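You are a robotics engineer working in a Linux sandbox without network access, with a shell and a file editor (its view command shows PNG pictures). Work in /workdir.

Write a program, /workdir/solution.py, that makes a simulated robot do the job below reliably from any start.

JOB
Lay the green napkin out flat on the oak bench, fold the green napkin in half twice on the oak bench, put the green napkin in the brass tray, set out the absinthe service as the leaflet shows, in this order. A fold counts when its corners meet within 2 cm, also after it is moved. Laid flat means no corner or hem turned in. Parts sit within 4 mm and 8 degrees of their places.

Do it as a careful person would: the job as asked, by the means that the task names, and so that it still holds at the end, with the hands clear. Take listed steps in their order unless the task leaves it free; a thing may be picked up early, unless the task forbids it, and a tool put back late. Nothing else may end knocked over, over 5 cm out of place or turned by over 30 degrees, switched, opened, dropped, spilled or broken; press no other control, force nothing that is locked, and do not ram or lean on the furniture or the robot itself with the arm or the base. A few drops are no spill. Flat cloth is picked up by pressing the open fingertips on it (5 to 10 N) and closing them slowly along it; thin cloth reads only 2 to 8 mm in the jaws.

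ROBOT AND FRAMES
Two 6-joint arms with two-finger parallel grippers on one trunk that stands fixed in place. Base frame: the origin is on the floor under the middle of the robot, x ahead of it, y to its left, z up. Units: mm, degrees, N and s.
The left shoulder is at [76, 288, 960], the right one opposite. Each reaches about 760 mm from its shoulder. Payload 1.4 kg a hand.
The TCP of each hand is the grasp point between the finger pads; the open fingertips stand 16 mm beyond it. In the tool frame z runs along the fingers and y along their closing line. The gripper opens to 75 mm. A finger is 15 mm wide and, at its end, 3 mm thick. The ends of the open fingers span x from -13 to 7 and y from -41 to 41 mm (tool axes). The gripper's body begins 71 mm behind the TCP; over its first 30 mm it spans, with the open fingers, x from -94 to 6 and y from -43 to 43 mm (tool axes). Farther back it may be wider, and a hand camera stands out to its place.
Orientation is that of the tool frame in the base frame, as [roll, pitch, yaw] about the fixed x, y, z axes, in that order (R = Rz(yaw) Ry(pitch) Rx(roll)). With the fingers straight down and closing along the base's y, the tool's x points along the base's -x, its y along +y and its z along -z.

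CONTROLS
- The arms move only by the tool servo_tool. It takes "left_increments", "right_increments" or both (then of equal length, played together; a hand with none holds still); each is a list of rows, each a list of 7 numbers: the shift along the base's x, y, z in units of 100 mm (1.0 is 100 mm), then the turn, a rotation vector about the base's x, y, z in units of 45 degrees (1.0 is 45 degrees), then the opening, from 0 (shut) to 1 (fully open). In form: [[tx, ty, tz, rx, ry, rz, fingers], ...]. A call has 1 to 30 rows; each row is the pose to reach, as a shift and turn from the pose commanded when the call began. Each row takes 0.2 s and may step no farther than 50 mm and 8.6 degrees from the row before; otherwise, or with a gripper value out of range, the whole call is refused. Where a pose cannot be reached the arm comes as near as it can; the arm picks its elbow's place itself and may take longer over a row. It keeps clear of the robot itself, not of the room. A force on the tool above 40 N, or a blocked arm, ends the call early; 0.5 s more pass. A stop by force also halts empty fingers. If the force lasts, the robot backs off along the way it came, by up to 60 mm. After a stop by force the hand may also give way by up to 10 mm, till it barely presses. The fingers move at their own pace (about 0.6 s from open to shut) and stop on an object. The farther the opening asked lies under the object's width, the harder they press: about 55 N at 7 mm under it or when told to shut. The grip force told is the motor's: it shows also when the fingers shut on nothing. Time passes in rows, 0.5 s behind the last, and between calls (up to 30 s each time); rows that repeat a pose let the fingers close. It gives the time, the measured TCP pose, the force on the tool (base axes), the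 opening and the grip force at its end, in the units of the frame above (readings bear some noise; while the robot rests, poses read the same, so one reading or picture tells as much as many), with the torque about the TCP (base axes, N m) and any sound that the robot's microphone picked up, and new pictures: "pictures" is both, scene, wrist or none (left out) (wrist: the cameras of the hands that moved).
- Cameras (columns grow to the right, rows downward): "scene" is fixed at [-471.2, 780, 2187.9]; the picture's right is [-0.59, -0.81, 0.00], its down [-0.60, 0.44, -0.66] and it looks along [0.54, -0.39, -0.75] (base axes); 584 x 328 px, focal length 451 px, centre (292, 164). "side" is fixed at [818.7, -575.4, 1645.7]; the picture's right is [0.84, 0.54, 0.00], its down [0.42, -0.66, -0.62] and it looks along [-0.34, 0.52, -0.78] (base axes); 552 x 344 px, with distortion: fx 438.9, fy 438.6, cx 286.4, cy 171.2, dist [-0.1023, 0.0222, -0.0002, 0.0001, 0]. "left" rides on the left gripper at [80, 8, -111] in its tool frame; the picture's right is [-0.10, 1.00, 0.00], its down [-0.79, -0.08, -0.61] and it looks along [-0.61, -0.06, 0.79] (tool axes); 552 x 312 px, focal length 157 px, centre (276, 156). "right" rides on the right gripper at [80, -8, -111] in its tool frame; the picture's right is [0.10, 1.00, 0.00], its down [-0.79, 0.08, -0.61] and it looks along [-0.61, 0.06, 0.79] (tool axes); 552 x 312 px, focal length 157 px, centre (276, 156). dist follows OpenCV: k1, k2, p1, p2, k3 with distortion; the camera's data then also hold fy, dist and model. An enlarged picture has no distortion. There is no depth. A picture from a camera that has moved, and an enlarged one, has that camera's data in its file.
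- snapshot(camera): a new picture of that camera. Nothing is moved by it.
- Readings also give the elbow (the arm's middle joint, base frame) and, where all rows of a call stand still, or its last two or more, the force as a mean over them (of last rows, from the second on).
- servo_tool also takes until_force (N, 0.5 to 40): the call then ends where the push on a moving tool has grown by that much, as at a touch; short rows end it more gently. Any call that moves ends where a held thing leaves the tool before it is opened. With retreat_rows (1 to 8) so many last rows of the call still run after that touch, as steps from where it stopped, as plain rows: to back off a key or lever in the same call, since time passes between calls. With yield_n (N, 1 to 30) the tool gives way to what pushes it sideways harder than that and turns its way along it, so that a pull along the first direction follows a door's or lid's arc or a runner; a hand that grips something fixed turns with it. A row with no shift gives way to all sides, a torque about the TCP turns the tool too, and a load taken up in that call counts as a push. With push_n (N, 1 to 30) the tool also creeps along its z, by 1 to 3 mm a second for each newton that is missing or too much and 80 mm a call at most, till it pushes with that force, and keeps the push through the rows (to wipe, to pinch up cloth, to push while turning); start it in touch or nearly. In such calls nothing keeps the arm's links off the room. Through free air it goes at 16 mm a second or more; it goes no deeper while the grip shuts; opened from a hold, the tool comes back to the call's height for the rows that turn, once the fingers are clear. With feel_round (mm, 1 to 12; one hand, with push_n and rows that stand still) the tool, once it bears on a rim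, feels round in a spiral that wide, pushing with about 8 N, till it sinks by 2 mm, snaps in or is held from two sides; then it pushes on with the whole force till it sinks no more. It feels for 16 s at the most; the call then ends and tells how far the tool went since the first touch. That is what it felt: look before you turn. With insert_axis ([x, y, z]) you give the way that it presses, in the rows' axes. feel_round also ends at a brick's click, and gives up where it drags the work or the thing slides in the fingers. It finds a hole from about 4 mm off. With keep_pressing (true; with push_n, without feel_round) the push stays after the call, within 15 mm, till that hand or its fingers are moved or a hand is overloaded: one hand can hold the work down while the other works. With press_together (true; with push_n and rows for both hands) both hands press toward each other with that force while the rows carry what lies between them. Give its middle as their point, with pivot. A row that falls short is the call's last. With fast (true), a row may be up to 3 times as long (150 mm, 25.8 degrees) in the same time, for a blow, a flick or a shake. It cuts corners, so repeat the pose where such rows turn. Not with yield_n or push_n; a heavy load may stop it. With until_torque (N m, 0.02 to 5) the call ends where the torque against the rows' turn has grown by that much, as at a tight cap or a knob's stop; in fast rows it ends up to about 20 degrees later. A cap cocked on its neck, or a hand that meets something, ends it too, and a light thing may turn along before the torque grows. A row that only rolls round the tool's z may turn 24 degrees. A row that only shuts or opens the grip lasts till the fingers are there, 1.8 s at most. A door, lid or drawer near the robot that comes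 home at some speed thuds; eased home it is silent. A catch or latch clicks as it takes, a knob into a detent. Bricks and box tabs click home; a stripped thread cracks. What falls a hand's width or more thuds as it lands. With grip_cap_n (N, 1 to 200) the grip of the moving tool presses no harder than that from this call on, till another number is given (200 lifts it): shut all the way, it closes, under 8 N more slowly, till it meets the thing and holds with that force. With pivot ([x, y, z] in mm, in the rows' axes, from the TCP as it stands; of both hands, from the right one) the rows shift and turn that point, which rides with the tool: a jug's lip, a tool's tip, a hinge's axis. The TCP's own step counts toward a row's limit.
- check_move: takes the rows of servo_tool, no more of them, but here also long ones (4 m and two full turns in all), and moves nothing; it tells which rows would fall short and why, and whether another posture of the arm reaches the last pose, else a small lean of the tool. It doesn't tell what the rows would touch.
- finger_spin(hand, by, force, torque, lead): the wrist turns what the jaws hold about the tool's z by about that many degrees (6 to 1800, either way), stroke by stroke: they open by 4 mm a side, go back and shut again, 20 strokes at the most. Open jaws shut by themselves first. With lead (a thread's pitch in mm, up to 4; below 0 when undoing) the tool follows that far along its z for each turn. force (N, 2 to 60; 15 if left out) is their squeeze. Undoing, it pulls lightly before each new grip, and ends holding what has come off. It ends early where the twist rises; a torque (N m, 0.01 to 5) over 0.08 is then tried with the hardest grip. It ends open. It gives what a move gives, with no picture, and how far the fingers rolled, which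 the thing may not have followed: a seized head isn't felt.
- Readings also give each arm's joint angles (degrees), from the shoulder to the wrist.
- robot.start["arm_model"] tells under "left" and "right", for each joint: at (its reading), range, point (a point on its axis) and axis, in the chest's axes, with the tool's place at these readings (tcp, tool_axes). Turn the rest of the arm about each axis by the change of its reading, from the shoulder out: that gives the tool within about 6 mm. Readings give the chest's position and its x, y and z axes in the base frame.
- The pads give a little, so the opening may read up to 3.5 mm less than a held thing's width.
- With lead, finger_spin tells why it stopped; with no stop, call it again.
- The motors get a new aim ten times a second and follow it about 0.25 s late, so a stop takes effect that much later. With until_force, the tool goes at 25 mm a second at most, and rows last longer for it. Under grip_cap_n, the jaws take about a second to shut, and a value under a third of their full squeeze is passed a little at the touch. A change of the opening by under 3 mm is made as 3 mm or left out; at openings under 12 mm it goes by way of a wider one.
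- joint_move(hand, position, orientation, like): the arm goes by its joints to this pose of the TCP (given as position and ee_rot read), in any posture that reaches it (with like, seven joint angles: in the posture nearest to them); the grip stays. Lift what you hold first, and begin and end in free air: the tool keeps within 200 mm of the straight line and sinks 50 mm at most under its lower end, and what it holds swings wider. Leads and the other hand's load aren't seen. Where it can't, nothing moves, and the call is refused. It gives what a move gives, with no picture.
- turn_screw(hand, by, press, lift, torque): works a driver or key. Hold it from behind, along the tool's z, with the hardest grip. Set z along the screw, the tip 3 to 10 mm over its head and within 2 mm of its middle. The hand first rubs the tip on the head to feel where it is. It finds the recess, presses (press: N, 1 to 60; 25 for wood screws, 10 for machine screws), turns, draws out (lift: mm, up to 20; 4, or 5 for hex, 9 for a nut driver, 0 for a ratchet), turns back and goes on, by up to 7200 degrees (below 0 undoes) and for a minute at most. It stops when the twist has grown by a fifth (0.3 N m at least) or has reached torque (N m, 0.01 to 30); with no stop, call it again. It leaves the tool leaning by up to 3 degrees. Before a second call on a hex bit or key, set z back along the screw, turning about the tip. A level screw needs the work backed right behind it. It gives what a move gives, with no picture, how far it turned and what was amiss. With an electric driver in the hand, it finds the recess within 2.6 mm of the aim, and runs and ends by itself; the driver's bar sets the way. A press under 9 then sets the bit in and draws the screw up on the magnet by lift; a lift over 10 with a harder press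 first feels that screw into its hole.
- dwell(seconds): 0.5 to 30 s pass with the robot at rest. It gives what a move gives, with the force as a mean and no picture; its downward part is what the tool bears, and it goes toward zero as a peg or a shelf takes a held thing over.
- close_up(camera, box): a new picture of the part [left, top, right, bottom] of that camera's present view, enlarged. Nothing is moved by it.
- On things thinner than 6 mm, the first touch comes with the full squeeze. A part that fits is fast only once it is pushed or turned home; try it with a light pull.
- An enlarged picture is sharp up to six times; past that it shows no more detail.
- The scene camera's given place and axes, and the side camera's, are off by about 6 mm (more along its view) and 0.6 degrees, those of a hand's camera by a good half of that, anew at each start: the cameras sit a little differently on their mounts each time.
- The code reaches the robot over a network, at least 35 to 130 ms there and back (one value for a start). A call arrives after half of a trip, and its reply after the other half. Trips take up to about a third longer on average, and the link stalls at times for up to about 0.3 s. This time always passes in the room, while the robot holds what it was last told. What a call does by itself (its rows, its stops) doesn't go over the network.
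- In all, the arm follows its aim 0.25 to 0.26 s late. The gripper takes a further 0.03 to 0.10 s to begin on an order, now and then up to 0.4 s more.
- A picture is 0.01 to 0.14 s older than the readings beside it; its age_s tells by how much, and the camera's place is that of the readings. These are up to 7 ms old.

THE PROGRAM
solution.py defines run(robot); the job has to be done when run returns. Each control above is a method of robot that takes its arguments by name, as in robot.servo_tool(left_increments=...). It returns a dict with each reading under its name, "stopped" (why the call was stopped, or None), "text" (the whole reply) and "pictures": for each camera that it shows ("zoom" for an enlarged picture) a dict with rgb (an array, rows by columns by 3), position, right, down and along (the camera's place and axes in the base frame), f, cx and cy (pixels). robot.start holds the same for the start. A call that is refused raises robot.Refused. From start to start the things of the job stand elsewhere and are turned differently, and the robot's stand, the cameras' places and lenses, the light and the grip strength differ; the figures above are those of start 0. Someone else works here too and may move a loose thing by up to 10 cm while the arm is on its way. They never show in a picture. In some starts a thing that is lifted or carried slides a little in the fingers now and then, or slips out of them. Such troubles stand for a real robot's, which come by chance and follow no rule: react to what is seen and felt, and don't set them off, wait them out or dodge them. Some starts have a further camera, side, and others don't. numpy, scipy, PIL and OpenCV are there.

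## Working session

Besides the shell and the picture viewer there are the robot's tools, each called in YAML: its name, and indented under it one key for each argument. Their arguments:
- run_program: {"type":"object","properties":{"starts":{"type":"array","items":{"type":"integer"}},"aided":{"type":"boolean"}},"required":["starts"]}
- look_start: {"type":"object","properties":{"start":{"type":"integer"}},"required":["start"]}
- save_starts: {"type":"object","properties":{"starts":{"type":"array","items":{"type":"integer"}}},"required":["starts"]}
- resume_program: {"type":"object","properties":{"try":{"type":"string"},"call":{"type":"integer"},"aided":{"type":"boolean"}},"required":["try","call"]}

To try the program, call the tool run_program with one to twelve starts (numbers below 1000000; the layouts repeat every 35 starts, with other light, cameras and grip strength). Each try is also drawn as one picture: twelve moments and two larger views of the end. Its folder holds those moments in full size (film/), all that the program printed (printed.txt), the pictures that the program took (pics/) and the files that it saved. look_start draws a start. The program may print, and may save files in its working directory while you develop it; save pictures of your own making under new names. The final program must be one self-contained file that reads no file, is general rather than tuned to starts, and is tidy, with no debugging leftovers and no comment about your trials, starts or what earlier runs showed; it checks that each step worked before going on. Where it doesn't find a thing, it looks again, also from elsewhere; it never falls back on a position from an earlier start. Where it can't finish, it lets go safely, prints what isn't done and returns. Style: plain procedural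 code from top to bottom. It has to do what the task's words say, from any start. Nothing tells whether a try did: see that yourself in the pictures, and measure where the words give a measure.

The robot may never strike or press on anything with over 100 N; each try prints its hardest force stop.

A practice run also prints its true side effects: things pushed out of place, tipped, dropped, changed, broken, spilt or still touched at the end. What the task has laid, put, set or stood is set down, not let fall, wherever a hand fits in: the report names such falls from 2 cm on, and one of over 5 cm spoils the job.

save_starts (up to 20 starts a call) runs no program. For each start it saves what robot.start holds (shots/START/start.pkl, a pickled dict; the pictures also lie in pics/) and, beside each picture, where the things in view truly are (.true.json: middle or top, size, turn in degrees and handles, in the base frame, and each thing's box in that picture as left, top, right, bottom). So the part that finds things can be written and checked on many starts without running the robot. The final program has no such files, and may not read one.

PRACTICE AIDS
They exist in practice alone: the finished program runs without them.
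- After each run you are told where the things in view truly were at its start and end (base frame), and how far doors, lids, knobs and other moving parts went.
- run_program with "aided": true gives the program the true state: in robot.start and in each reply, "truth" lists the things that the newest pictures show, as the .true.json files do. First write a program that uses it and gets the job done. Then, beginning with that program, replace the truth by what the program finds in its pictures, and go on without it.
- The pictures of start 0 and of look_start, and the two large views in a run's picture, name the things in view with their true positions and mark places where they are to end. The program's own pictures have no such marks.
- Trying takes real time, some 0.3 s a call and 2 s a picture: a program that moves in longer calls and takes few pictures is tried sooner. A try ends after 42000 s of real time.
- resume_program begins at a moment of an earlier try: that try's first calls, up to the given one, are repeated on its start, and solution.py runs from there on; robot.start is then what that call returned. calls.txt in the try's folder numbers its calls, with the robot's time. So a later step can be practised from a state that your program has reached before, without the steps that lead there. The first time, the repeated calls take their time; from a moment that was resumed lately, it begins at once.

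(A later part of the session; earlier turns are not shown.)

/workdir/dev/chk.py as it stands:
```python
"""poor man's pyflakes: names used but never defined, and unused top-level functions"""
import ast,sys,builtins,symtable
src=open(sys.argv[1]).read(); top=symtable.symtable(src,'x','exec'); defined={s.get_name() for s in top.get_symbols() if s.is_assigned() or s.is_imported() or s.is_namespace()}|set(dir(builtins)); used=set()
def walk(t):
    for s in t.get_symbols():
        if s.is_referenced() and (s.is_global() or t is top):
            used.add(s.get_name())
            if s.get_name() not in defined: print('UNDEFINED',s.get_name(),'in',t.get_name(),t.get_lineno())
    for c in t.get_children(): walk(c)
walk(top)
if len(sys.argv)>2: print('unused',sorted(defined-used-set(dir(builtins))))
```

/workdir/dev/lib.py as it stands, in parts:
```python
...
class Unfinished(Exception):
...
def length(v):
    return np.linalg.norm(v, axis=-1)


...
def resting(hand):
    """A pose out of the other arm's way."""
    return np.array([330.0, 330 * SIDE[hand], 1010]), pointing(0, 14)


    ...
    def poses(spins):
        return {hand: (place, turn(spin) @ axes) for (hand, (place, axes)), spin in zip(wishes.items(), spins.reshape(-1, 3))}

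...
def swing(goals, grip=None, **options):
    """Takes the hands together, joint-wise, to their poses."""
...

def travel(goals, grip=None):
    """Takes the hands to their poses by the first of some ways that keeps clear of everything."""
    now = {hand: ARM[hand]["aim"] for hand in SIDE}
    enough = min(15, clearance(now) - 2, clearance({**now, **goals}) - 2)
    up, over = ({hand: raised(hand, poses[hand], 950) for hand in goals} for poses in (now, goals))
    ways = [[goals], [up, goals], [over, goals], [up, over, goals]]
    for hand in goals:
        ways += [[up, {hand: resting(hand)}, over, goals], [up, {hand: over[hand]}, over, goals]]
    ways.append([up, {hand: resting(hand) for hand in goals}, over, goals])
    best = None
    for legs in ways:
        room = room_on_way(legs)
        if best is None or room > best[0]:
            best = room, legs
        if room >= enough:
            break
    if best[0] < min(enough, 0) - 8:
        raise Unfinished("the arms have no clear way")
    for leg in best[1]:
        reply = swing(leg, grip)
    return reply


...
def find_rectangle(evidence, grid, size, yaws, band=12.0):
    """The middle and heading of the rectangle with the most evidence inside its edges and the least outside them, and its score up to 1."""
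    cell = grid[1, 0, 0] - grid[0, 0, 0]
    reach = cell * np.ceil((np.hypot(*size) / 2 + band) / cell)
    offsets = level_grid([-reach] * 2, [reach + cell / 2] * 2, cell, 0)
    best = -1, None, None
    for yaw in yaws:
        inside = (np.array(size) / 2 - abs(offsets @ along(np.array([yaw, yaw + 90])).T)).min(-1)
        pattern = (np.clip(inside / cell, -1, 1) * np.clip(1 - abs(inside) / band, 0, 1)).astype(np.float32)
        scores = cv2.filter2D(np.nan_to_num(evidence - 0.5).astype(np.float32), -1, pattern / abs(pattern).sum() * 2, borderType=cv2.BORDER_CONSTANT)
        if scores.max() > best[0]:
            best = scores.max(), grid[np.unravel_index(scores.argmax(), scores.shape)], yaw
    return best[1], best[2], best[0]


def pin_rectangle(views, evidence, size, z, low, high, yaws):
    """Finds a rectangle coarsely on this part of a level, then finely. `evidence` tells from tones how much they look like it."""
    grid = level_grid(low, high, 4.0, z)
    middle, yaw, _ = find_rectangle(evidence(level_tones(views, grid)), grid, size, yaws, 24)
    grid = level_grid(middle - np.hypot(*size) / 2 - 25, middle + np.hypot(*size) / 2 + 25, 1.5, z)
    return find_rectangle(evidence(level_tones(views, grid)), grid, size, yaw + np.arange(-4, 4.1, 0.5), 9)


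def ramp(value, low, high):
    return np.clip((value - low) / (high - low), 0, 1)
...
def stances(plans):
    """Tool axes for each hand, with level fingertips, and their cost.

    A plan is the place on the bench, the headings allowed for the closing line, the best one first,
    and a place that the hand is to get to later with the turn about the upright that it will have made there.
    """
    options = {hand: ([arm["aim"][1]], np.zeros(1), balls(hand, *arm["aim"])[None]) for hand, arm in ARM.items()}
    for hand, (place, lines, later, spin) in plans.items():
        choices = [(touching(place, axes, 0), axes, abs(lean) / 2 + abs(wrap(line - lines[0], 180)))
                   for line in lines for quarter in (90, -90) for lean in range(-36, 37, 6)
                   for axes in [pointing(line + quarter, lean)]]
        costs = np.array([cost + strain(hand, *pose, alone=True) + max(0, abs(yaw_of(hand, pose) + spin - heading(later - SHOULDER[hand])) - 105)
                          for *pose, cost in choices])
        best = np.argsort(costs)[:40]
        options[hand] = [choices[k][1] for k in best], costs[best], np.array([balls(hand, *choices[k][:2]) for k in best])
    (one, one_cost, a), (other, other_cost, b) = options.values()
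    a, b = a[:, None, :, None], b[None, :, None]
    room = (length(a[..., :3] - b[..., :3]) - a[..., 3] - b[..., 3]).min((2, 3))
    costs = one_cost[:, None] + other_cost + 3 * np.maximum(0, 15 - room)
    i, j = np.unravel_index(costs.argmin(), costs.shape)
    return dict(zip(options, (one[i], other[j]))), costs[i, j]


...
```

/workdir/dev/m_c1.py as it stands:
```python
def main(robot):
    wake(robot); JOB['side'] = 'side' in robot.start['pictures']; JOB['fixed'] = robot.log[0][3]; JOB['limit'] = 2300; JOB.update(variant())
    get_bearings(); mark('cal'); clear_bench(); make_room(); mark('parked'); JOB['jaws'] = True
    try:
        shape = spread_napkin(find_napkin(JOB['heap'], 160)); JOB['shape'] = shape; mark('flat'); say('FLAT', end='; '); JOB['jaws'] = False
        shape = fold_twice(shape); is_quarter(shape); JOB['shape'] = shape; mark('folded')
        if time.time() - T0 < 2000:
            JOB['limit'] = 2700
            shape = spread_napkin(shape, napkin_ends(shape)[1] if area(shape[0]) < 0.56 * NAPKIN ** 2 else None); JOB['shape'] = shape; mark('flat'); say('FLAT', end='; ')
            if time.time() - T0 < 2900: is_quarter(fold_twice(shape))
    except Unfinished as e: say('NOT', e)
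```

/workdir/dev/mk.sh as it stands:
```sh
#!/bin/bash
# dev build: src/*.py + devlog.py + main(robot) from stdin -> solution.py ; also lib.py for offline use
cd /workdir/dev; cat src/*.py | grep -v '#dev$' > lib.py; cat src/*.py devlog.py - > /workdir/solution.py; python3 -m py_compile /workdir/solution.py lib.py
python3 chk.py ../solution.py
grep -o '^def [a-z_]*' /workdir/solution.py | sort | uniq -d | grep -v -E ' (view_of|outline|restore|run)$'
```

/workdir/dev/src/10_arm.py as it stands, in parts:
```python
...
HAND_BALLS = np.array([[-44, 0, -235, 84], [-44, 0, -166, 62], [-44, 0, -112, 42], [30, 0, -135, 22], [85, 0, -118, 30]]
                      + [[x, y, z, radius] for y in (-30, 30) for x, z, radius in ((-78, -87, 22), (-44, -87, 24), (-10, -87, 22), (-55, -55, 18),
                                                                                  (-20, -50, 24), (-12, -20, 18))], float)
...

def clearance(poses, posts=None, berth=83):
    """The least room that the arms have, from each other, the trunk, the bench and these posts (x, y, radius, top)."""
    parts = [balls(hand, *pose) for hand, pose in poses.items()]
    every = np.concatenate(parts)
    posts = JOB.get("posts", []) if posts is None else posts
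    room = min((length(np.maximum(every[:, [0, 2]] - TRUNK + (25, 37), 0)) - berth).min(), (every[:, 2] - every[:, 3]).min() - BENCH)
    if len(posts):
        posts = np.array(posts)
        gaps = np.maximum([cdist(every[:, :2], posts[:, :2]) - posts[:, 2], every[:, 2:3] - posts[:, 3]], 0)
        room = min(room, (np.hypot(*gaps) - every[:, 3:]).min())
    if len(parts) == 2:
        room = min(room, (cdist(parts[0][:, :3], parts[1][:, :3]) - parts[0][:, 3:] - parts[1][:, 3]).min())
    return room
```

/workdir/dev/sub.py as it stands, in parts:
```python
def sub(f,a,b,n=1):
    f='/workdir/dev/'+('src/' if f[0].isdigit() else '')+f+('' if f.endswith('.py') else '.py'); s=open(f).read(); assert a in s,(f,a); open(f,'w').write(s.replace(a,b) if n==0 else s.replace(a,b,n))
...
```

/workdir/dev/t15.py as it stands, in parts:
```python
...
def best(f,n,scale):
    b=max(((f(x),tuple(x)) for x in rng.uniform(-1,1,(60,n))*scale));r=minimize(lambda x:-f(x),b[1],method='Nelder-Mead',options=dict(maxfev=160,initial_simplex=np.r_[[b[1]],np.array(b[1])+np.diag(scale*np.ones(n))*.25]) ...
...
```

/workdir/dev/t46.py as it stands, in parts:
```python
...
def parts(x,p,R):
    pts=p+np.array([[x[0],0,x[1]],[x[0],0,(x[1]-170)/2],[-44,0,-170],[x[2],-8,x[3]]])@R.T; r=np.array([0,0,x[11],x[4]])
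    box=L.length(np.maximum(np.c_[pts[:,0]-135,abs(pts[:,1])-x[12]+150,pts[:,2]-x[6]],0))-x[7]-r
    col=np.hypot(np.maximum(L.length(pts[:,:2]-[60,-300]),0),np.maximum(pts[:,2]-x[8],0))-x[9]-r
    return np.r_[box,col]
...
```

```bash
cd /workdir/dev; cat src/25_see_cloth.py src/30_cloth.py | tail -c +29001
```

```text
 cost."""
    out = heading(spots[0] - SHOULDER[hand])
    options = [(pointing(out + spin, lean, out + aside), lean / 2 + abs(spin) / 20)
               for spin in range(-105, 106, 35) for lean in (0, 12, 22, 32, 40, 46) for aside in (0, -35, 35)[:1 + lean]]
    costs = [cost + max(strain(hand, touching(spot, axes, 0) + up * Z, axes, alone=True) for spot in spots for up in (0, 50)) for axes, cost in options]
    return options[np.argmin(costs)][0], min(costs)


def press_on(spots, ways, backs):
    """Comes down from behind these spots of the napkin and presses the shut fingers on them, ready to go their ways. Tells whether the arms can."""
    found = {hand: dragging(hand, [spots[hand], spots[hand] + backs[hand], spots[hand] + ways[hand]]) for hand in SIDE}
    axes = {hand: axes for hand, (axes, _) in found.items()}
    log('   stroke', *[f"{found[h][1]:.0f} {ways[h][:2].round()} " + desc(h, at_height(spots[h], 751), axes[h]) for h in axes])  #dev
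    places = {hand: touching(spots[hand], axes[hand], 0) for hand in SIDE}
    if max(cost for _, cost in found.values()) > 90 or clearance({hand: (places[hand] + backs[hand], axes[hand]) for hand in SIDE}) < 0:
        return False
    travel({hand: (places[hand] + backs[hand] + 60 * Z, axes[hand]) for hand in SIDE}, grip=0)
    glide({hand: (places[hand] + backs[hand] + 12 * Z, axes[hand]) for hand in SIDE}, free=False)
    glide({hand: (places[hand] + 5 * Z, axes[hand]) for hand in SIDE}, 10, free=False)
    raise_by(SIDE, -5, push=-3 * Z, free=False)
    return True


def stroke(corners, goals):
    """Draws two opposite corners or hems of the napkin to their goals, and no farther apart: a hard pull would raise a ridge."""
    ways = {hand: (goals[hand] - corners[hand]["tip"]) * [1, 1, 0] for hand in SIDE}
    backs = {hand: 25 * along(corner["inward"]) for hand, corner in corners.items()}
    if not any(press_on({hand: inside(corner, deeper + (20 if corner["sharp"] else 35)) for hand, corner in corners.items()}, ways, backs)
               for deeper in (0, 25)):
        return
    way = unit(goals["left"] - goals["right"])
    wanted = length(tool("left")[0] + ways["left"] - tool("right")[0] - ways["right"])
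    shift(ways, 7, free=False)
    lack = np.inf
    while 2 < wanted - span() < 0.45 * lack:
        lack = min(wanted - span(), 25)
        shift({hand: side * lack / 2 * way for hand, side in SIDE.items()}, 4, free=False)
        log('   pulled', round(lack), round(wanted - span()))  #dev
    ease_off(SIDE, 50)


def square_for(tips, middle):
    """Where the napkin's four corners are to be: as near to these tips as can be with its middle about there."""
    bearings = np.array([-135, -45, 45, 135])
    spin = np.clip(np.mean(wrap(heading((tips - tips.mean(0)).T) - bearings)), -3, 3)
    return np.clip(tips.mean(0), middle - (0, 8, 0), middle + (18, 12, 0)) + NAPKIN / 2 ** 0.5 * along(bearings + spin)


def smooth_out(shape, middle):
    """Draws the ridges out of the open napkin and the napkin to about this middle, by its diagonals and its hems. Returns its outline."""
    done = []
    for count, least in enumerate((0.66, 0.72, 0.8, 0.86, 0.92, 0.96, 0.96)):
        ends = napkin_ends(shape)
        tips = np.array([end["tip"] for end in ends])
        goals = square_for(tips, middle)
        lacks = {pair: NAPKIN * 2 ** 0.5 - length(tips[pair[0]] - tips[pair[1]]) for pair in ((2, 0), (3, 1))}
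        log('   lacks', np.round(list(lacks.values())), [int(e['sharp']) for e in ends], length(goals - tips).round())  #dev
        if area(shape[0]) < least * NAPKIN ** 2 or lies_flat(shape) and max(lacks.values()) < 4 + count and length(goals - tips).max() < 20:
            break
        blunt = [k for k, end in enumerate(ends) if not end["sharp"]]
        whole = [pair for pair in lacks if not set(pair) & set(blunt) and (not blunt or pair not in done)]
        hems = dict(zip(SIDE, dents(shape, tips)[2::-2]))
        if not blunt and len(done) % 3 == 2 and max(hem["fault"] for hem in hems.values()) >= BLUNT:
            stroke(hems, {hand: hem["tip"] - hem["fault"] * along(hem["inward"]) for hand, hem in hems.items()})
            done.append(None)
        elif whole:
            pair = max(whole, key=lambda pair: lacks[pair] + length(goals - tips)[list(pair)].max() / 4 - 15 * done[-2:].count(pair) ** 2 / 4)
            stroke({hand: ends[k] for hand, k in zip(SIDE, pair)}, dict(zip(SIDE, goals[list(pair)])))
            done.append(pair)
        else:
            break
        corners_(spy('stroked', (420, JOB['lane'], 760), 290)); say(JOB['robot'].truth['green napkin']['lies_open'], end=' ')  #dev
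        shape = find_napkin(middle, 210)
    return shape


def spread_napkin(shape, first=None):
    """Lays the napkin of this outline out flat in the lane, by the corner `first` if one is given. Returns its outline then."""
    middle, used = np.array([max(JOB["front"] + 215, 430), JOB["lane"], BENCH]), []
    for side in (60, 90, 40, 110, 60, 90, 40, 110, None):
        shape = smooth_out(shape, middle)
        if lies_flat(shape):
            return shape
        if time.time() - T0 > JOB['limit']: side = None  #dev
        if side is None:
            raise Unfinished("the napkin does not lie flat")
        corners, back, _ = min(flat_pairs(shape), key=lambda option: option[2] + 3 * used.count(option[1]), default=(None, 1, 0))
        if area(shape[0]) < 0.56 * NAPKIN ** 2 and (first or len(used) > 1):
            corners, back = None, 1
        used = used + [back] if corners else [1]
        log('== pass', side, 'pair' if corners else 'heap', back, _)  #dev
        if take_corners(corners, 90 - 45 * back) if corners else take_first_corner(shape, side, first) and take_second_corner():
            lay_out(back)
        else:
            put_down()
        t = spy('free', (420, JOB['lane'], 760), 290); corners_(t); mark('free'); say('pair' if corners else 'heap', back, JOB['robot'].truth['green napkin']['lies_open'], end=' ')  #dev
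        shape, first = find_napkin(middle, 220), None
```

```bash
cd /workdir/dev; cat src/35_fold.py src/60_run.py
```

```text
# ---------------------------------------------------------------- folding

def crease_ends(corners, inside):
    """The spots for both hands, a little inside the middles of the napkin's left and right hems."""
    middles = (corners + np.roll(corners, 1, 0)) / 2
    first = np.argmax(middles[:, 1])
    way = unit(middles[first] - middles[first - 2])
    return {"left": middles[first] - inside * way, "right": middles[first - 2] + inside * way}


def hem_distances(hand, spot, across):
    """How far this hand's camera shows the far hem, the near hem and its own side's hem to be from a spot at the crease's end."""
    view, inward, asides = look(hand), -SIDE[hand] * across, np.arange(40, 130, 4)
    ends = [edge_distance(view, spot, way * np.cross(across, Z), -way * SIDE[hand] * asides, 100, 240) for way in (1, -1)]
    log('   hems', hand, np.round(ends, 1))  #dev
    return *ends, edge_distance(view, spot, -inward, np.r_[-asides, asides], -25, 50)


def take_crease(corners):
    """Pinches the flat napkin at both ends of its middle line. Returns how much cloth hangs from each hand, or None if they have no hold."""
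    inside = 16
    spots = crease_ends(corners, inside)
    across = unit(spots["left"] - spots["right"])
    ahead = np.cross(across, Z)
    axes = {hand: min((pointing(heading(across), lean) for lean in range(-30, 31, 6)),
                      key=lambda axes: strain(hand, at_height(spot + 8 * SIDE[hand] * across, BENCH + 12), axes, alone=True) + 100 * (1 + axes[2, 2]))
            for hand, spot in spots.items()}
    travel({hand: (at_height(spots[hand], BENCH + 85), axes[hand]) for hand in SIDE}, grip=50)
    t0 = nap('before')  #dev
    for hand, side in SIDE.items():
        far, near, edge = hem_distances(hand, spots[hand], across)
        if np.isnan(far + near + edge):
            return None
        spots[hand] = spots[hand] + (far - near) / 2 * ahead + (edge - inside) * side * across
    astray = list(SIDE)
    for last in (False, False, True):
        set_down({hand: (touching(spots[hand], axes[hand], 50), axes[hand]) for hand in astray}, 4, 2.5)
        errors = {hand: np.nan_to_num(np.subtract(*hem_distances(hand, fingertips(hand), across)[:2])) / 2 for hand in astray}
        say('set', [int(2 * e) for e in errors.values()], end=' ')  #dev
        astray = [hand for hand, error in errors.items() if abs(error) > 2.7]
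        if last or not astray:
            break
        spots.update({hand: fingertips(hand) + errors[hand] * ahead for hand in astray})
        ease_off(astray, 12)
    work_fingers({hand: 0 * Z for hand in SIDE}, 15)
    hanging = {hand: np.nan_to_num(np.mean(hem_distances(hand, fingertips(hand), across)[:2]), nan=168) - 7 for hand in SIDE}
    log('   moved', ((nap('rucked') - t0) @ ahead).round()); JOB['folding'] = True  #dev
    grip_ruck(SIDE)
    uneven = np.nan_to_num([np.subtract(*hem_distances(hand, fingertips(hand), across)[:2]) for hand in SIDE])
    log('   moved', ((nap('pinched') - t0) @ ahead).round(), [ARM[h]['opening'] for h in SIDE]); mark('pinched'); say('ruck', uneven.astype(int), end='; '); JOB['folding'] = False  #dev
    if all(map(holds, SIDE)) and abs(uneven).max() < 14:
        return hanging
    set_down({hand: (ARM[hand]["aim"][0] - 12 * Z, axes[hand]) for hand in SIDE}, 3)
    work_fingers({hand: 0 * Z for hand in SIDE}, 60)
    ease_off(SIDE, 20)
    return None


def trailing(crease, tilt):
    """Tool axes that close across a crease of this heading, their tips tilted towards its right."""
    return turn(-tilt * along(crease)) @ pointing(crease)


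def lay_over(hanging):
    """The first fold: lifts the napkin by its middle line and lays both halves down together, their hems to the far side."""
    hang, half = np.mean(list(hanging.values())), span() / 2
    end = np.array([486 - hang, JOB["lane"] + 15, BENCH + 16])
    lifted = {hand: (at_height(ARM[hand]["aim"][0], BENCH + 49 + hang), ARM[hand]["aim"][1]) for hand in SIDE}
    steps = (hang + 100, hang + 21, 0), (hang + 86, hang + 4, 0), (hang - 14, hang - 36, 10), (15, 20, 30), (0, 12, 30)
    carry([lifted] + [{hand: (end + (ahead, side * half, height), trailing(90, tilt)) for hand, side in SIDE.items()} for ahead, height, tilt in steps], 20)


def leave_crease(hand):
    shift({hand: 6 * Z}, grip=46, free=False)
    shift({hand: 35 * Z - 40 * X}, 12, free=False)
    raise_by([hand], 80)


def mismatch(middle):
    """By what angle round the middle the upper corners are short of the lower ones, and how much farther out they are; None if they can't be told apart."""
    shape = outline(inspect("right", square_round(middle + (190, -160, 0), 100), 2, 20, 290))
    if shape is None:
        return None
    upper, lower = (at_height(farthest(shape[0], way) - middle, 0) for way in (-12, -74))
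    say('mis', round(heading(upper) - heading(lower), 1), round(length(upper) - length(lower)), end='; '); log('   tips', (upper + middle)[:2], (lower + middle)[:2]); show('left', 'roll'); nap('rolling')  #dev
    return (heading(upper) - heading(lower), length(upper) - length(lower)) if 12 < length(upper - lower) < 130 else None


def roll_over(hanging):
    """The second fold: the left hand swings its end of the crease low round the middle, till the corners that trail after it meet the others.

    Tells whether the hand kept its hold.
    """
    start, end = ARM["left"]["aim"][0], ARM["right"]["aim"][0]
    middle = (start + end) / 2 + (np.mean(list(hanging.values())) - 164) * X
    first, angle, radius = heading(start - middle), 165, length(end - middle) + 8

    def stop(angle, height, radius):
        return {"left": (middle + np.sqrt(radius ** 2 - height ** 2) * along(first - angle) + height * Z, trailing(90 - angle, np.interp(angle, [0, 45], [30, -35])))}

    stops = [stop(now, np.interp(now, [0, 25, 135, angle], [0, 40, 40, 16]), np.interp(now, [0, angle], [length(start - middle), radius]))
             for now in np.linspace(0, angle, 17)[1:]]
    carry(stops[:6], 15)
    leave_crease("right")
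    stand_back("right")
    carry(stops[6:], 15)
    mark('rolling')  #dev
    short = 183 - angle
    for left, height in ((8, 12), (0, 6)):
        short, out = mismatch(middle) or (short, 0)
        change = np.clip(-1.2 * out, -18, 18) * (abs(out) > 3)
        carry([stop(angle + share * (short - left), height + up, radius + share ** 0.3 * change) for share, up in ((0.5, 8 + abs(change)), (1, 0))], 8)
        angle, radius, short = angle + short - left, radius + change, left
    mismatch(middle)  #dev
    held = holds("left")
    show('left', 'rolled'); mark('rolled')  #dev
    leave_crease("left")
    return held


def is_quarter(shape):
    """Tells whether this outline is that of the napkin folded twice with its corners together."""
    corners = bounding_corners(shape)
    sides, short = length(corners - np.roll(corners, 1, 0))[:2], cdist(corners, shape[0]).min(1)
    log('   quarter?', sides.round(), short.round(), round(area(shape[0]) / sides.prod(), 3)); say('box', sides.astype(int), int(short.max()), end='; ')  #dev
    return sides.min() > NAPKIN / 2 - 9 and sides.max() < NAPKIN / 2 + 18 and short.max() < 18


def fold_twice(shape):
    """Folds the flat napkin in half twice. Returns its outline then."""
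    hanging = take_crease(four_corners(shape))
    if hanging:
        lay_over(hanging)
        t = spy('strip'); say('strip', length(t - np.roll(t, 1, 0)).astype(int), end='; '); JOB['hanging'] = hanging; mark('strip')  #dev
    if hanging and all(map(holds, SIDE)) and roll_over(hanging):
        say('fold', spread(spy('quarter', (400, JOB['lane'] - 60, 750), 180)), end='; '); mark('quarter')  #dev
        return find_napkin(np.array([402, JOB["lane"] - 78, BENCH]), 130)
    set_fingers(list(SIDE), 60)
    raise_by(SIDE, 60)
    return find_napkin(np.array([420, JOB["lane"], BENCH]), 220)


def fold_napkin(heap):
    """Lays the napkin, which lies round there, out flat and folds it, anew if its corners do not meet. Returns its outline."""
    shape, first = find_napkin(heap, 160), None
    for _ in range(4):
        if _ and area(shape[0]) < 0.56 * NAPKIN ** 2 and not JOB.get('refold'): return shape  #dev
        shape = spread_napkin(shape, first)
        JOB['shape'] = shape; mark('flat'); say('FLAT', end='; ')  #dev
        shape = fold_twice(shape)
        if is_quarter(shape):
            return shape
        first = napkin_ends(shape)[1] if area(shape[0]) < 0.56 * NAPKIN ** 2 else None
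    raise Unfinished("the napkin's corners do not meet")


# ---------------------------------------------------------------- the tray

def see_tray(near):
    """The tray's middle and heading, seen by the left hand from over this place, or from elsewhere."""
    for middle, half in ((near, 190), (near, 280), (np.array([400, 420, BENCH]), 330)):
        middle, yaw, score = find_tray(inspect("left", square_round(middle, half), 2, 18, 2.1 * half))
        log('   tray', middle.round(), yaw, round(score, 2))  #dev
        if score > 0.3:
            return middle, yaw
    raise Unfinished("the tray is not to be seen")


def rim_posts(middle, yaw):
    edge = np.linspace(-1, 1, 8)
    return [(*(middle + 120 * (i * along(yaw) + j * along(yaw + 90)))[:2], 8, TRAY_RIM) for i in edge for j in edge if max(abs(i), abs(j)) == 1]


def slide_tray(goal):
    """Draws the tray along the bench to the goal, with the shut fingers hooked behind its wall."""
    for margin in (20, 20, 25, 30, 40, None):
        middle, yaw = JOB["tray"]
        way = (goal - middle) * [1, 1, 0]
        if length(way) < (margin or 45):
            return
        if not margin:
            raise Unfinished("the tray does not slide")
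        normal = along(yaw + 90 * round((heading(way) - yaw) / 90))
        wall = at_height(middle, 765) + 113 * normal + np.cross(Z, normal) * np.clip(113 * np.cross(normal, way)[2] / (normal @ way), -90, 90)
        axes = min((pointing(heading(normal) + spin, lean) for spin in (90, -90) for lean in (0, -12, 12, -24, 24)),
                   key=lambda axes: sum(strain("left", spot, axes) for spot in (wall, wall + way)) + 100 * (1 + axes[2, 2]))
        travel({"left": (wall - 13 * normal + 90 * Z, axes)}, grip=0)
        raise_by(["left"], -90, 20)
        move("left", wall + way + 9 * unit(way), step=12, free=False)
        show('left', 'slid')  #dev
        shift({"left": 8 * Z - 12 * unit(way)}, 10, free=False)
        raise_by(["left"], 90)
        JOB["tray"] = see_tray(goal)


def parking_place(middle, yaw):
    """Where the tray is out of the lane and clear of the other things."""
    y = max(middle[1], JOB["lane"] + 228 + 120 * abs(along(yaw)).sum())
    posts = np.array(JOB["posts"])
    for x in np.arange(max(middle[0], JOB["front"] + 170), max(JOB["front"] + 110, 320), -10):
        if (cdist(np.array(rim_posts(np.array([x, y, 0]), yaw))[:, :2], posts[:, :2]) - posts[:, 2]).min() > 15:
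            break
    return np.array([x, y, TRAY_RIM])


def take_closed_corner(tip, inward):
    """Pins the folded napkin inside its closed corner with one finger and sweeps the corner up against it with the other."""
    width = 44
    spot = tip + (30 - width / 2) * along(inward)
    axes = turn(4 * along(inward - 90)) @ stances({"left": (spot, [inward], JOB["tray"][0], -20)})[0]["left"]
    pose = touching(spot, axes, 0) + 2 * Z, axes
    travel({"left": (pose[0] + 80 * Z, axes)}, grip=width)
    set_down({"left": pose}, 4, 3)
    work_fingers({"left": (width - 15) / 2 * along(inward)}, 15)
    grip_ruck(["left"])
    return holds("left")


def trailed(path, bearing):
    """The headings that the towed napkin's diagonal takes at the points of this path."""
    bearings = []
    for step in np.diff(path, axis=0):
        bearing += np.degrees(np.sin(np.radians(heading(step) - bearing)) * length(step) / 125)
        bearings.append(bearing)
    return np.array(bearings)


def tow(bearing, middle, yaw):
    """Draws the folded napkin, low and by the corner that the left hand holds, over the rim and square into the tray."""
    place, axes = ARM["left"]["aim"]
    arrival = 105 + wrap(yaw + 45 - 105, 90)
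    start, end = at_height(place, 0), at_height(middle, 0) + 103 * along(arrival)
    shares = np.linspace(0, 1, 25)[:, None]
    paths = [(1 - shares) ** 2 * start + 2 * shares * (1 - shares) * (end - 0.5 * length(end - start) * along(arrival + lead)) + shares ** 2 * end
             for lead in range(-60, 61, 2)]
    path = min(paths, key=lambda path: abs(trailed(path, bearing)[-1] - arrival))
    heights = np.interp(np.arange(1, 25), [0, 3, 20, 24], [16, 45, 45, 18])
    log('   tow', arrival, trailed(path, bearing)[::4].round(), path[::4, :2].round().tolist())  #dev
    carry([{"left": (at_height(point, BENCH + 16 + height), turn((now - bearing) * Z) @ axes)}
           for point, height, now in zip(path[1:], heights, trailed(path, bearing))][2::3], 14)
    return arrival


def tuck_in(corners, middle, yaw):
    """Presses the shut fingers on that corner of the folded napkin which lies farthest out of the tray, and draws it in."""
    sides = along(np.array([yaw, yaw + 90]))
    offsets = (corners - middle) @ sides.T
    offset = offsets[abs(offsets).max(1).argmax()]
    spot = next(spot for spot in np.linspace(offset, offsets.mean(0), 20)[4:] if abs(spot).max() < 95)
    spot, way = at_height(middle, BENCH) + spot @ sides, (np.sign(offset) * NAPKIN / 4 - offset) @ sides
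    axes = dragging("left", [spot, spot + way])[0]
    travel({"left": (touching(spot, axes, 0) + 70 * Z, axes)}, grip=0)
    raise_by(["left"], -58, 15, free=False)
    raise_by(["left"], -6, push=-3 * Z, free=False)
    shift({"left": 0.85 * way}, 7, free=False)
    ease_off(["left"], 70)


def put_in_tray(shape):
    """Takes the folded napkin into the tray and sees that it lies inside it."""
    bearing = 135
    stand_back("right")
    for _ in range(5):
        JOB["tray"] = middle, yaw = see_tray(JOB["tray"][0])
        corners = four_corners(shape)
        near, reach = corners.mean(0), abs((shape[0] - middle) @ along(np.array([yaw, yaw + 90])).T).max()
        log('   in tray?', round(reach)); is_quarter(shape) if _ else None  #dev
        if reach < TRAY[0] / 2:
            return
        if length(near - middle) < 75:
            tuck_in(corners, middle, yaw)
        else:
            tip = corners[np.argmax(corners @ along(bearing))]
            bearing = heading(tip - near)
            if take_closed_corner(tip, bearing + 180):
                mark('took')  #dev
                bearing = tow(bearing, middle, yaw)
            set_fingers("left", 40)
            shift({"left": 25 * Z + 10 * along(bearing)}, 12, free=False)
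            raise_by(["left"], 90)
            near = fingertips("left") - 110 * along(bearing)
        say('tow', spread(spy('tray', middle, 180)), end='; '); mark('towed')  #dev
        shape = outline(inspect("left", square_round(near, 170), 2, 20, 380)) or find_napkin(np.array([400, JOB["lane"] + 100, BENCH]), 260)
    raise Unfinished("the napkin is not wholly in the tray")


# ---------------------------------------------------------------- the job

def get_bearings():
    """Calibrates the arms and notes where the things on the bench are."""
    views = calibrate()
    learn_bench(views)
    for v, w in zip(views, VIEWS): w['play'] = v['play']  #dev
    heap, own = outline(views, high=(800, 500)), [view for view in views if view["hand"] == "right"]
    JOB.update(front=front_edge(views), others=pale_posts(views), things={}, seated=[], blocked=[], tray=find_tray(views)[:2],
               heap=heap[0].mean(0) if heap else at_height(SHOULDER["left"] + 350 * X, BENCH))
    note("board", find_board(own)[0])
    stand_back("left")
    take_stock(own)


def make_room():
    """Chooses the lane in which the napkin is handled and slides the tray out of it."""
    JOB["lane"] = max(JOB["things"]["board"][0][1] + 373, JOB["things"]["plank"][0][1] + 355)
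    stand_back(*SIDE)
    JOB["home"] = JOB["tray"] = see_tray(JOB["tray"][0])
    slide_tray(parking_place(*JOB["home"]))


def stow_napkin():
    make_room()
    mark('parked')  #dev
    put_in_tray(fold_napkin(JOB["heap"]))


def return_tray():
    if "home" in JOB:
        JOB["tray"] = see_tray(JOB["tray"][0])
        slide_tray(JOB["home"][0])


def set_out_service():
    for name in SEATS:
        set_out(name)


def withdraw():
    """Lowers whatever is still held till it is borne, lets go of it and takes the hands out of the way."""
    for hand, arm in ARM.items():
        if arm["opening"] > 0.5 and JOB["reply"][hand + "_gripper_force"] > 6:
            raise_by([hand], min(-1, BENCH + 30 - arm["aim"][0][2]), 10, free=False, until_force=12)
            set_fingers(hand, min(FULL_OPENING, arm["opening"] + 20))
        raise_by([hand], max(1, HIGH - arm["aim"][0][2]), grip_cap_n=200)
    stand_back(*SIDE)


def attempt(step, what):
    """Takes a step of the job and says so if it fails. Tells whether it is done."""
    try:
        step()
        return True
    except (Unfinished, JOB["robot"].Refused) as trouble:
        print(f"Not done: {what} ({trouble}).")
        return False


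def run(robot):
    wake(robot)
    if not attempt(get_bearings, "the whole job"):
        return
    for step, what in ((clear_bench, "clearing the bench"), (stow_napkin, "spreading, folding and putting away the napkin"),
                       (return_tray, "sliding the tray back"), (set_out_service, "setting out the service")):
        attempt(step, what)
        attempt(withdraw, "taking the hands out of the way")
```

```bash
cd /workdir/dev; cat t_meet.py; cat devlog.py | head -c 14000
```

```text
import pickle,numpy as np,glob,re
from lib import *
np.set_printoptions(precision=1,suppress=True,linewidth=190)
for s in (360,350,351,352,353,355,356,357,359,365):
    d=pickle.load(open(f'/workdir/runs/100_start{s}/log.pkl','rb')); ARM.update(d['arm'])
    k=min(n for n,v in d['states'].items() if v[0]=='triangle')
    k=next(i for i in range(k,k+40) if d['log'][i][1].get('grip_cap_n')==6)
    for kk in ([177,178,179,181] if s==360 else [k-3]):
        r=d['log'][kk][2]; P={h:forward(h,read_joints(h,r)+ARM[h]['offset']) for h in SIDE}; Q={h:forward(h,read_joints(h,r)) for h in SIDE}
        o=[]
        for W in (P,Q):
            a,b=(balls(h,*W[h]) for h in SIDE); D=cdist(a[:,:3],b[:,:3])-a[:,3:]-b[:,3]; i,j=np.unravel_index(D.argmin(),D.shape); o+=[round(D.min()),int(i),int(j)]
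        print(s,kk,o,P['left'][0],desc('left',*P['left']) if 0 else heading(P['left'][1][:,0]).round(),P['right'][0],tilt_of(P['right']).round(),heading(P['right'][1][:,0]).round(), heading(-P['right'][1][:,2]).round())
import pickle, time, traceback
say = print
def log(*a):
    with open('dev.txt', 'a') as f: say(*a, file=f)
print = log
class Logged:
    """dev only: records every call"""
    def __init__(self, robot):
        self._r = robot; self.start = robot.start; self.Refused = robot.Refused; self.log = [('start', {}, {k: v for k, v in robot.start.items() if k != 'pictures'}, {c: {a: b for a, b in p.items() if a != 'rgb'} for c, p in robot.start['pictures'].items()})]
        self.truth = {t['name']: t for t in robot.start.get('truth', [])}
        self.n = 0
    def __getattr__(self, name):
        def call(**kw):
            r = getattr(self._r, name)(**kw)
            self.n += 1
            self.truth.update({t['name']: t for t in r.get('truth', [])})
            if name != 'check_move' and (r.get('stopped') or 'out of reach' in r.get('text', '')):
                print('!! call', self.n, r.get('stopped'), [x for x in r['text'].split('\n') if 'out of reach' in x])
            self.log.append((name, kw, {k: v for k, v in r.items() if k != 'pictures'}, {c: {a: b for a, b in p.items() if a != 'rgb'} for c, p in r.get('pictures', {}).items()}))
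            self.log[-1][2]['orders'] = {h: (a['order'], a['push'], a['aim']) for h, a in ARM.items()}
            return r
        return call
VIEWS = []
_view_of = view_of
def view_of(hand, picture):
    v = _view_of(hand, picture); v['n'] = JOB['robot'].n; v['way'] = ARM[hand]['way']
    VIEWS.append({**{k: x for k, x in v.items() if k != 'rgb'}, 'raw': {a: b for a, b in picture.items() if a != 'rgb'}})
    return v
STATES = {}; T0 = time.time()
def mark(tag):
    import copy
    STATES[JOB['robot'].n] = (tag, copy.deepcopy(ARM), copy.deepcopy({k: v for k, v in JOB.items() if k not in ('robot', 'reply')}))
    print(f"== mark {tag} call {JOB['robot'].n} t={JOB['reply'].get('t')} real {time.time() - T0:.0f}")
def restore(robot, run, n):
    import glob
    d = pickle.load(open(glob.glob(f'/workdir/runs/{run}')[0] + '/log.pkl', 'rb'))
    tag, arm, job = d['states'][n]
    ARM.update(arm); JOB.update(job); JOB['robot'] = robot; JOB['reply'] = d['reply'][n] if n in d.get('reply', {}) else robot.start; robot.n = n
    JOB.setdefault('bench', {h: np.array([4.9, -0.27, -0.33]) for h in SIDE})
    for a in ARM.values(): a.setdefault('lens', (156.8, np.array([552, 312])))
def dump():
    pickle.dump(dict(log=JOB['robot'].log, views=VIEWS, arm=ARM, states=STATES), open('log.pkl', 'wb'))
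def show(hand, tag=''):
    p, R = tool(hand); a = ARM[hand]; r = JOB['reply']
    print(f"{tag} #{JOB['robot'].n} t={r['t']} {hand} p={p.round(1)} miss={(p - a['aim'][0]).round(1)} r={length(turn_of(R @ a['aim'][1].T)):.1f} F={r[hand + '_force']} open={r[hand + '_opening']} gf={r[hand + '_gripper_force']}")
def nap(tag='', cam='side'):
    cam = cam if cam in JOB['robot'].start.get('pictures', {cam: 0}) or JOB.get('side') else 'scene'
    JOB['robot'].snapshot(camera=cam); t = JOB['robot'].truth['green napkin']
    print(tag, f"#{JOB['robot'].n}", np.array(t['own_corners']).astype(int).tolist(), t['lies_open'], t['top_z'])
    return np.array(t['own_corners'])
np.set_printoptions(precision=2, suppress=True, linewidth=160)
def run(robot):
    robot = Logged(robot); JOB['robot'] = robot
    try:
        main(robot)
    except Exception:
        log(traceback.format_exc()); say(traceback.format_exc()[-300:])
    finally:
        dump()
def desc(h, p, R): return f"{h} lean {np.degrees(np.arccos(min(1, -R[2,2]))):.0f} body->{heading(-R[:,2]):.0f} cam->{heading(R[:,0]):.0f} q={joints(h,p,R).round()}"
POSTS0 = [(250, -170, 32, 834), (414, -181, 30, 856), (400, -279, 18, 824)] + [(519 + (y + 259) * -.01, y + 9, 45, 790) for y in (-185, -235, -285, -335)]

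_outline = outline
def outline(views, *a, **k):
    sh = _outline(views, *a, **k); low, high, cell = (170, JOB.get('lane', 125) - 300), (720, JOB.get('lane', 125) + 280), 1.5
    g = level_grid(low, high, cell, BENCH + 1)
    im = sum(np.clip(sample(v['rgb'], project(v, g)) * 1.2, 0, 255) * seen(v, g)[..., None] for v in views) / np.maximum(sum(seen(v, g) * 1. for v in views), 1)[..., None]
    im = im.astype(np.uint8)[::-1, ::-1].copy(); px = lambda p: (int((high[1] - p[1]) / cell), int((high[0] - p[0]) / cell)); tag = f"#{JOB['robot'].n}"
    if sh is not None:
        for p, gp in zip(*sh): cv2.circle(im, px(p), 0, (0, 0, 255) if gp < 3 else (0, 255, 255) if gp < 6 else (255, 255, 0) if gp < 12 else (255, 0, 0), -1)
        for c in flat_corners(sh):
            cv2.line(im, px(c['tip']), px(c['tip'] + 30 * along(c['inward'])), (255, 255, 255), 1); cv2.putText(im, f"{c['fault']:.1f}", px(c['tip']), 0, .45, (255, 255, 255), 1)
        tag += f' area {area(sh[0]) / 370 ** 2:.2f}'
    t = JOB['robot'].truth.get('green napkin')
    if t:
        for k, c in enumerate(t['own_corners']): cv2.circle(im, px(mine(c) if JOB.get('mine') else c), 3, (255, 0, 255), 1); cv2.putText(im, f"{k}:{c[2] - 736:.0f}", np.add(px(c), (5, 14)), 0, .4, (255, 0, 255), 1)
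    cv2.putText(im, tag, (3, 14), 0, .45, (255, 255, 0), 1); cv2.imwrite(f"o{JOB['robot'].n:04d}.png", im[..., ::-1])
    return sh
def variant():
    """dev only: pops the next variant from a queue file"""
    import fcntl
    with open('/workdir/dev/queue.txt', 'r+') as f:
        fcntl.flock(f, fcntl.LOCK_EX); lines = f.read().strip().split('\n'); f.seek(0); f.truncate(); f.write('\n'.join(lines[1:]))
    print('VARIANT', lines[0], time.strftime('%H:%M:%S')); return eval('dict(' + lines[0] + ')')
def spread(t): return f"{cdist(t, t).max():.0f}/{cdist(t[:, :2], t[:, :2]).max():.0f}"
def truth_posts():
    T = JOB['robot'].truth; posts = []
    for name, t in T.items():
        if 'foot_top_z' not in t or name in ('absinthe board',): continue
        c, (a, b), top = np.array(t['centre']), t['size'][:2], t['foot_top_z'][1]
        if t.get('tilt', 0) > 45 and name != 'carafe stopper': posts.append((c[0], c[1], max(t['size']) / 2 + 8, top))
        elif max(a, b) < 70: posts.append((c[0], c[1], max(a, b) / 2 + 5, top))
        elif name == 'walnut serving plank': posts += [(*(c + k * along(t['yaw']))[:2], 45, 790) for k in (-75, -25, 25, 75)]
        elif name != 'brass tray': posts += [(*(c + i * a / 2 * along(t['yaw']) + j * b / 2 * along(t['yaw'] + 90))[:2], 15, top) for i in np.linspace(-1, 1, 7) for j in np.linspace(-1, 1, 7) if max(abs(i), abs(j)) == 1]
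    return posts
def hems(tag):
    t = nap(tag); log('   hems', length(t - fingertips('left')).round(), spread(t)); return t
FIXED = {'side': ([818.7, -575.4, 1645.7], [[0.84, 0.54, 0], [0.42, -0.66, -0.62], [-0.34, 0.52, -0.78]], 432, (286, 171)), 'scene': ([-471.2, 780, 2187.9], [[-0.59, -0.81, 0], [-0.60, 0.44, -0.66], [0.54, -0.39, -0.75]], 451, (292, 164))}
def spy(tag, centre=(400, 125, 760), half=250):
    """dev only: enlarged picture of a fixed camera, saved as s####.png"""
    cam = 'side' if JOB.get('side') else 'scene'; c = JOB.get('fixed', {}).get(cam)
    p, R, f, m = (c['position'], [c['right'], c['down'], c['along']], c['f'], (c['cx'], c['cy'])) if c else FIXED[cam]
    l = np.array(R) @ (np.array(centre, float) - p); u = np.array(m) + f * l[:2] / l[2]; h = f * half / l[2] * np.array([1, .62])
    im = JOB['robot'].close_up(camera=cam, box=[*(np.clip(u, h + 1, [551, 327] - h) - h).tolist(), *(np.clip(u, h + 1, [551, 327] - h) + h).tolist()])['pictures']['zoom']['rgb']
    im = np.clip(255 * (im / 255.) ** 0.6, 0, 255).astype(np.uint8); cv2.putText(im, f"{JOB['robot'].n} {tag}", (3, 22), 0, .8, (255, 255, 0), 2); cv2.imwrite(f"s{JOB['robot'].n:04d}.png", im[..., ::-1])
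    t = JOB['robot'].truth.get('green napkin')
    if t: log(tag, f"#{JOB['robot'].n}", np.array(t['own_corners']).astype(int).tolist(), t['lies_open'], t['top_z']); return np.array(t['own_corners'])
_restore = restore
def restore(robot, run, n):
    _restore(robot, run, n)
    if 'fixed' not in JOB: JOB['fixed'] = pickle.load(open(f'/workdir/runs/{run}/log.pkl', 'rb'))['log'][0][3]
_view_of2 = view_of
def view_of(hand, picture):
    v = _view_of2(hand, picture)
    if JOB.get('keep'): cv2.imwrite(f'v{len(VIEWS) - 1:04d}.png', v['rgb'][..., ::-1])
    return v
def layers():
    JOB['keep'] = True; k = len(VIEWS); c = np.array([485, JOB['lane'] - 165, BENCH])
    inspect('left', square_round(c, 55), 1, 15, 260)
    for v in VIEWS[k:]: v['part'] = 'layers'; v['corners'] = JOB['robot'].truth['green napkin']['own_corners']
    JOB['keep'] = False
NAMES = {'board': 'absinthe board', 'plank': 'walnut serving plank', 'glass': 'reservoir glass', 'carafe': 'small carafe', 'miniature': 'absinthe miniature', 'bowl': 'dripper bowl', 'cube': 'absinthe sugar cube', 'stopper': 'carafe stopper', 'stirrer': 'stirrer'}
def off(n, p):
    t = JOB['robot'].truth.get(NAMES.get(n))
    if not t: return f"@{p[0].round().astype(int)} t{tilt_of(p):.0f}"
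    return f"{(p[0] + p[1][:, 2] * (22.5 if n == 'plank' else extent(n)[1] / 2) - t['centre']).round(1)} t{tilt_of(p):.0f}/{t['tilt']}"
SK = [0]
def sketch(views, poses):
    for v in views:
        im = (255 * (v['rgb'] / 255.) ** .7).astype(np.uint8)
        for (n, pose), col in zip(poses.items(), ((0, 0, 255), (255, 0, 255))):
            p = pose[0] + contour(PARTS[n], (v['place'] - pose[0]) @ pose[1])[0] @ pose[1].T
            for q in project(v, p[seen(v, p)]): cv2.circle(im, tuple(np.clip(q * 16, -9999, 99999).round().astype(int)), 12, col, -1, cv2.LINE_AA, 4)
        cv2.putText(im, f"{SK[0]} #{v.get('n')}", (3, 18), 0, .6, (255, 255, 0), 2); cv2.imwrite(f"k{SK[0]:03d}.jpg", im[..., ::-1]); SK[0] += 1
        for w in VIEWS:
            if w['n'] == v.get('n'): w['poses'] = poses; w['other'] = v['other']; w['truth'] = {k: JOB['robot'].truth.get(m) for k, m in NAMES.items()}
def true_miss(name):
    T = JOB['robot'].truth
    if NAMES[name] not in T: return ''
    t = T[NAMES[name]]; b = SEATS[name][0]; u = T[NAMES['plank' if b == 'socket' else b]]
    seat = at_height(u['centre'], u['foot_top_z'][0]) + turn(u['yaw'] * Z) @ (np.array(SEATS[name][1]) + np.array([98, 0, 16]) * (b == 'socket'))
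    return f"{(at_height(t['centre'], t['foot_top_z'][0]) - seat).round().astype(int)}t{t['tilt']}" + (f"y{wrap(t['yaw'] - T[NAMES['plank']]['yaw'], 90):.0f}" if name == 'cube' else '')
def peek(name, tag, snap=True):
    if snap and JOB['robot'].truth: spy_(f'{name} {tag}', seat_of(name)[0] + 25 * Z, 90)
    log('   TRUE', name, tag, true_miss(name))
def spy_(tag, c, half):
    t = JOB['robot'].truth; global log; keep, log = log, lambda *a: None; spy(tag, c, half); log = keep
def mine(p):
    p = np.array(p, float); return p + np.radians(1.5) * np.cross(Z, p - [150, -70, 0])
def corners_(c):
    print('   sides', length(c - np.roll(c, 1, 0)).round(), 'diag', length(c[:2] - c[2:]).round(), 'h', c[:, 2] - 736)
def jaws(hands, tag):
    for h in hands:
        if not JOB.get('jaws'): return
        im = look(h, box_round([fingertips(h)], 42))['rgb']; im = (255 * (im / 255.) ** .7).astype(np.uint8)
        cv2.putText(im, f"{JOB['robot'].n} {h[0]} {tag} F{JOB['reply'][h + '_force'][2]}", (3, 26), 0, .9, (255, 255, 0), 2); cv2.imwrite(f"j{JOB['robot'].n:04d}.jpg", im[..., ::-1])
```

```bash
cd /workdir/dev; cat sub.py; python3 - <<'E'
from sub import *
sub('10_arm','''def clearance(poses, posts=None, berth=83):''','''def room_between(one, other):
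    """The room between the balls of two arms, for one posture of each or many. The robot gives its elbows a wider berth."""
    one, other = one[..., None, :], other[..., None, :, :]
    berth = 40 * (np.arange(other.shape[-2]) == len(HAND_BALLS) + 2)
    return (length(one[..., :3] - other[..., :3]) - one[..., 3] - other[..., 3] - np.maximum(berth[:, None], berth)).min((-2, -1))


def clearance(poses, posts=None, berth=83):''')
sub('10_arm','''    if len(parts) == 2:
        room = min(room, (cdist(parts[0][:, :3], parts[1][:, :3]) - parts[0][:, 3:] - parts[1][:, 3]).min())
    return room''','''    return min(room, room_between(*parts)) if len(parts) == 2 else room''')
sub('30_cloth','''    a, b = a[:, None, :, None], b[None, :, None]
    room = (length(a[..., :3] - b[..., :3]) - a[..., 3] - b[..., 3]).min((2, 3))
    costs = one_cost[:, None] + other_cost + 3 * np.maximum(0, 15 - room)''','''    costs = one_cost[:, None] + other_cost + 3 * np.maximum(0, 15 - room_between(a[:, None], b))''')
sub('15_plan','''def travel(goals, grip=None):
    """Takes the hands to their poses by the first of some ways that keeps clear of everything."""''','''def way_to(goals):
    """The first of some rows of swings to these poses that keeps clear of everything."""''')
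sub('15_plan','''    for leg in best[1]:
        reply = swing(leg, grip)
    return reply
''','''    return best[1]


def travel(goals, grip=None):
    """Takes the hands to their poses; if they are stopped, anew by way of their resting poses."""
    def arrive(poses):
        return not any(swing(leg, grip)["stopped"] for leg in way_to(poses))

    if not arrive(goals):
        arrive({hand: resting(hand) for hand in goals})
        arrive(goals)
''')
E
grep -n "travel(" src/*.py | grep -v "^src/15"; python3 t_meet.py 2>&1 | tail -3
```

```text
def sub(f,a,b,n=1):
    f='/workdir/dev/'+('src/' if f[0].isdigit() else '')+f+('' if f.endswith('.py') else '.py'); s=open(f).read(); assert a in s,(f,a); open(f,'w').write(s.replace(a,b) if n==0 else s.replace(a,b,n))
def fun(f,name,new):
    """replace a top-level function"""
    import re
    f='/workdir/dev/'+('src/' if f[0].isdigit() else '')+f+('' if f.endswith('.py') else '.py'); s=open(f).read(); m=re.search(r'^def '+name+r'\(.*?(?=\n\n\n|\n*\Z)',s,re.S|re.M); assert m,name
    open(f,'w').write(s[:m.start()]+new.strip('\n')+s[m.end():] if new else s[:m.start()]+s[m.end():].lstrip('\n'))
src/30_cloth.py:90:    travel({hand: raised(hand, pose, BENCH + 100) for hand, pose in poses.items()}, grip=width)
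src/30_cloth.py:349:    travel({"left": (touching(place, axes, 50) + 110 * Z, axes)}, grip=50)
src/30_cloth.py:446:    travel({hand: (places[hand] + backs[hand] + 60 * Z, axes[hand]) for hand in SIDE}, grip=0)
src/35_fold.py:30:    travel({hand: (at_height(spots[hand], BENCH + 85), axes[hand]) for hand in SIDE}, grip=50)
src/35_fold.py:189:        travel({"left": (wall - 13 * normal + 90 * Z, axes)}, grip=0)
src/35_fold.py:214:    travel({"left": (pose[0] + 80 * Z, axes)}, grip=width)
src/35_fold.py:254:    travel({"left": (touching(spot, axes, 0) + 70 * Z, axes)}, grip=0)
src/45_find_parts.py:74:        travel({"right": (place, reaching("right", place, yaw))}, FULL_OPENING)
src/45_find_parts.py:115:        travel({"right": pose}, FULL_OPENING)
src/50_parts.py:167:    travel({"right": (over(place, max(HIGH, top)), axes)}, gape(name))
357 177 [45, 11, 4, 52, 11, 4] [329.1 110.3 753.4] 110.0 [565.2  -4.6 799.9] 150.0 175.0 -150.0
359 178 [109, 4, 4, 119, 4, 4] [339.9 110.  755.1] -83.0 [569.3 -12.5 797.8] 150.0 176.0 -150.0
365 407 [5, 0, 20, 6, 0, 20] [321.2 -71.6 758.1] 110.0 [ 556.6 -176.8  796.1] 167.0 179.0 -167.0
```

```bash
cd /workdir/dev; ./mk.sh < m_c1.py; time python3 t_dry.py 0 2>&1 | tail -30; cat > queue.txt <<'E'
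x=0
high=1
pressed=1
high=1,pressed=1
x=0
high=1
pressed=1
high=1,pressed=1
x=0
high=1
pressed=1
high=1,pressed=1
E
```

```text
=== layout 0
Traceback (most recent call last):
  File "/workdir/dev/t_dry.py", line 18, in <module>
    S.spread_napkin(S.find_napkin(heap[0].mean(0), 160)); print()
    ~~~~~~~~~~~~~~~^^^^^^^^^^^^^^^^^^^^^^^^^^^^^^^^^^^^^
  File "/workdir/solution.py", line 1524, in spread_napkin
    if take_corners(corners, 90 - 45 * back) if corners else take_first_corner(shape, side, first) and take_second_corner():
                                                                                                       ~~~~~~~~~~~~~~~~~~^^
  File "/workdir/solution.py", line 1410, in take_second_corner
    layers, corner = take_trailing("left", trailing_corner("left", (near + 70, JOB["lane"] - 50), 150, 180,
                                           ~~~~~~~~~~~~~~~^^^^^^^^^^^^^^^^^^^^^^^^^^^^^^^^^^^^^^^^^^^^^^^^^
  File "/workdir/dev/t_dry.py", line 15, in tc
    S.inspect(h, S.square_round(m, half)); p, i, f = cs.pop(0); p = np.array(p, float); assert fits(p), p; return dict(tip=p, inward=i, fault=f, sharp=f<9, askew=-14*(h=='right'))
    ~~~~~~~~~^^^^^^^^^^^^^^^^^^^^^^^^^^^^
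  File "/workdir/solution.py", line 534, in inspect
    travel({hand: options[sides[k]][0]}, FULL_OPENING)
    ~~~~~~^^^^^^^^^^^^^^^^^^^^^^^^^^^^^^^^^^^^^^^^^^^^
  File "/workdir/solution.py", line 487, in travel
    if not arrive(goals):
           ~~~~~~^^^^^^^
  File "/workdir/solution.py", line 485, in arrive
    return not any(swing(leg, grip)["stopped"] for leg in way_to(poses))
                                                          ~~~~~~^^^^^^^
  File "/workdir/solution.py", line 478, in way_to
    raise Unfinished("the arms have no clear way")
S.Unfinished: the arms have no clear way
real	0m2.999s
user	0m2.943s
sys	0m0.092s
```

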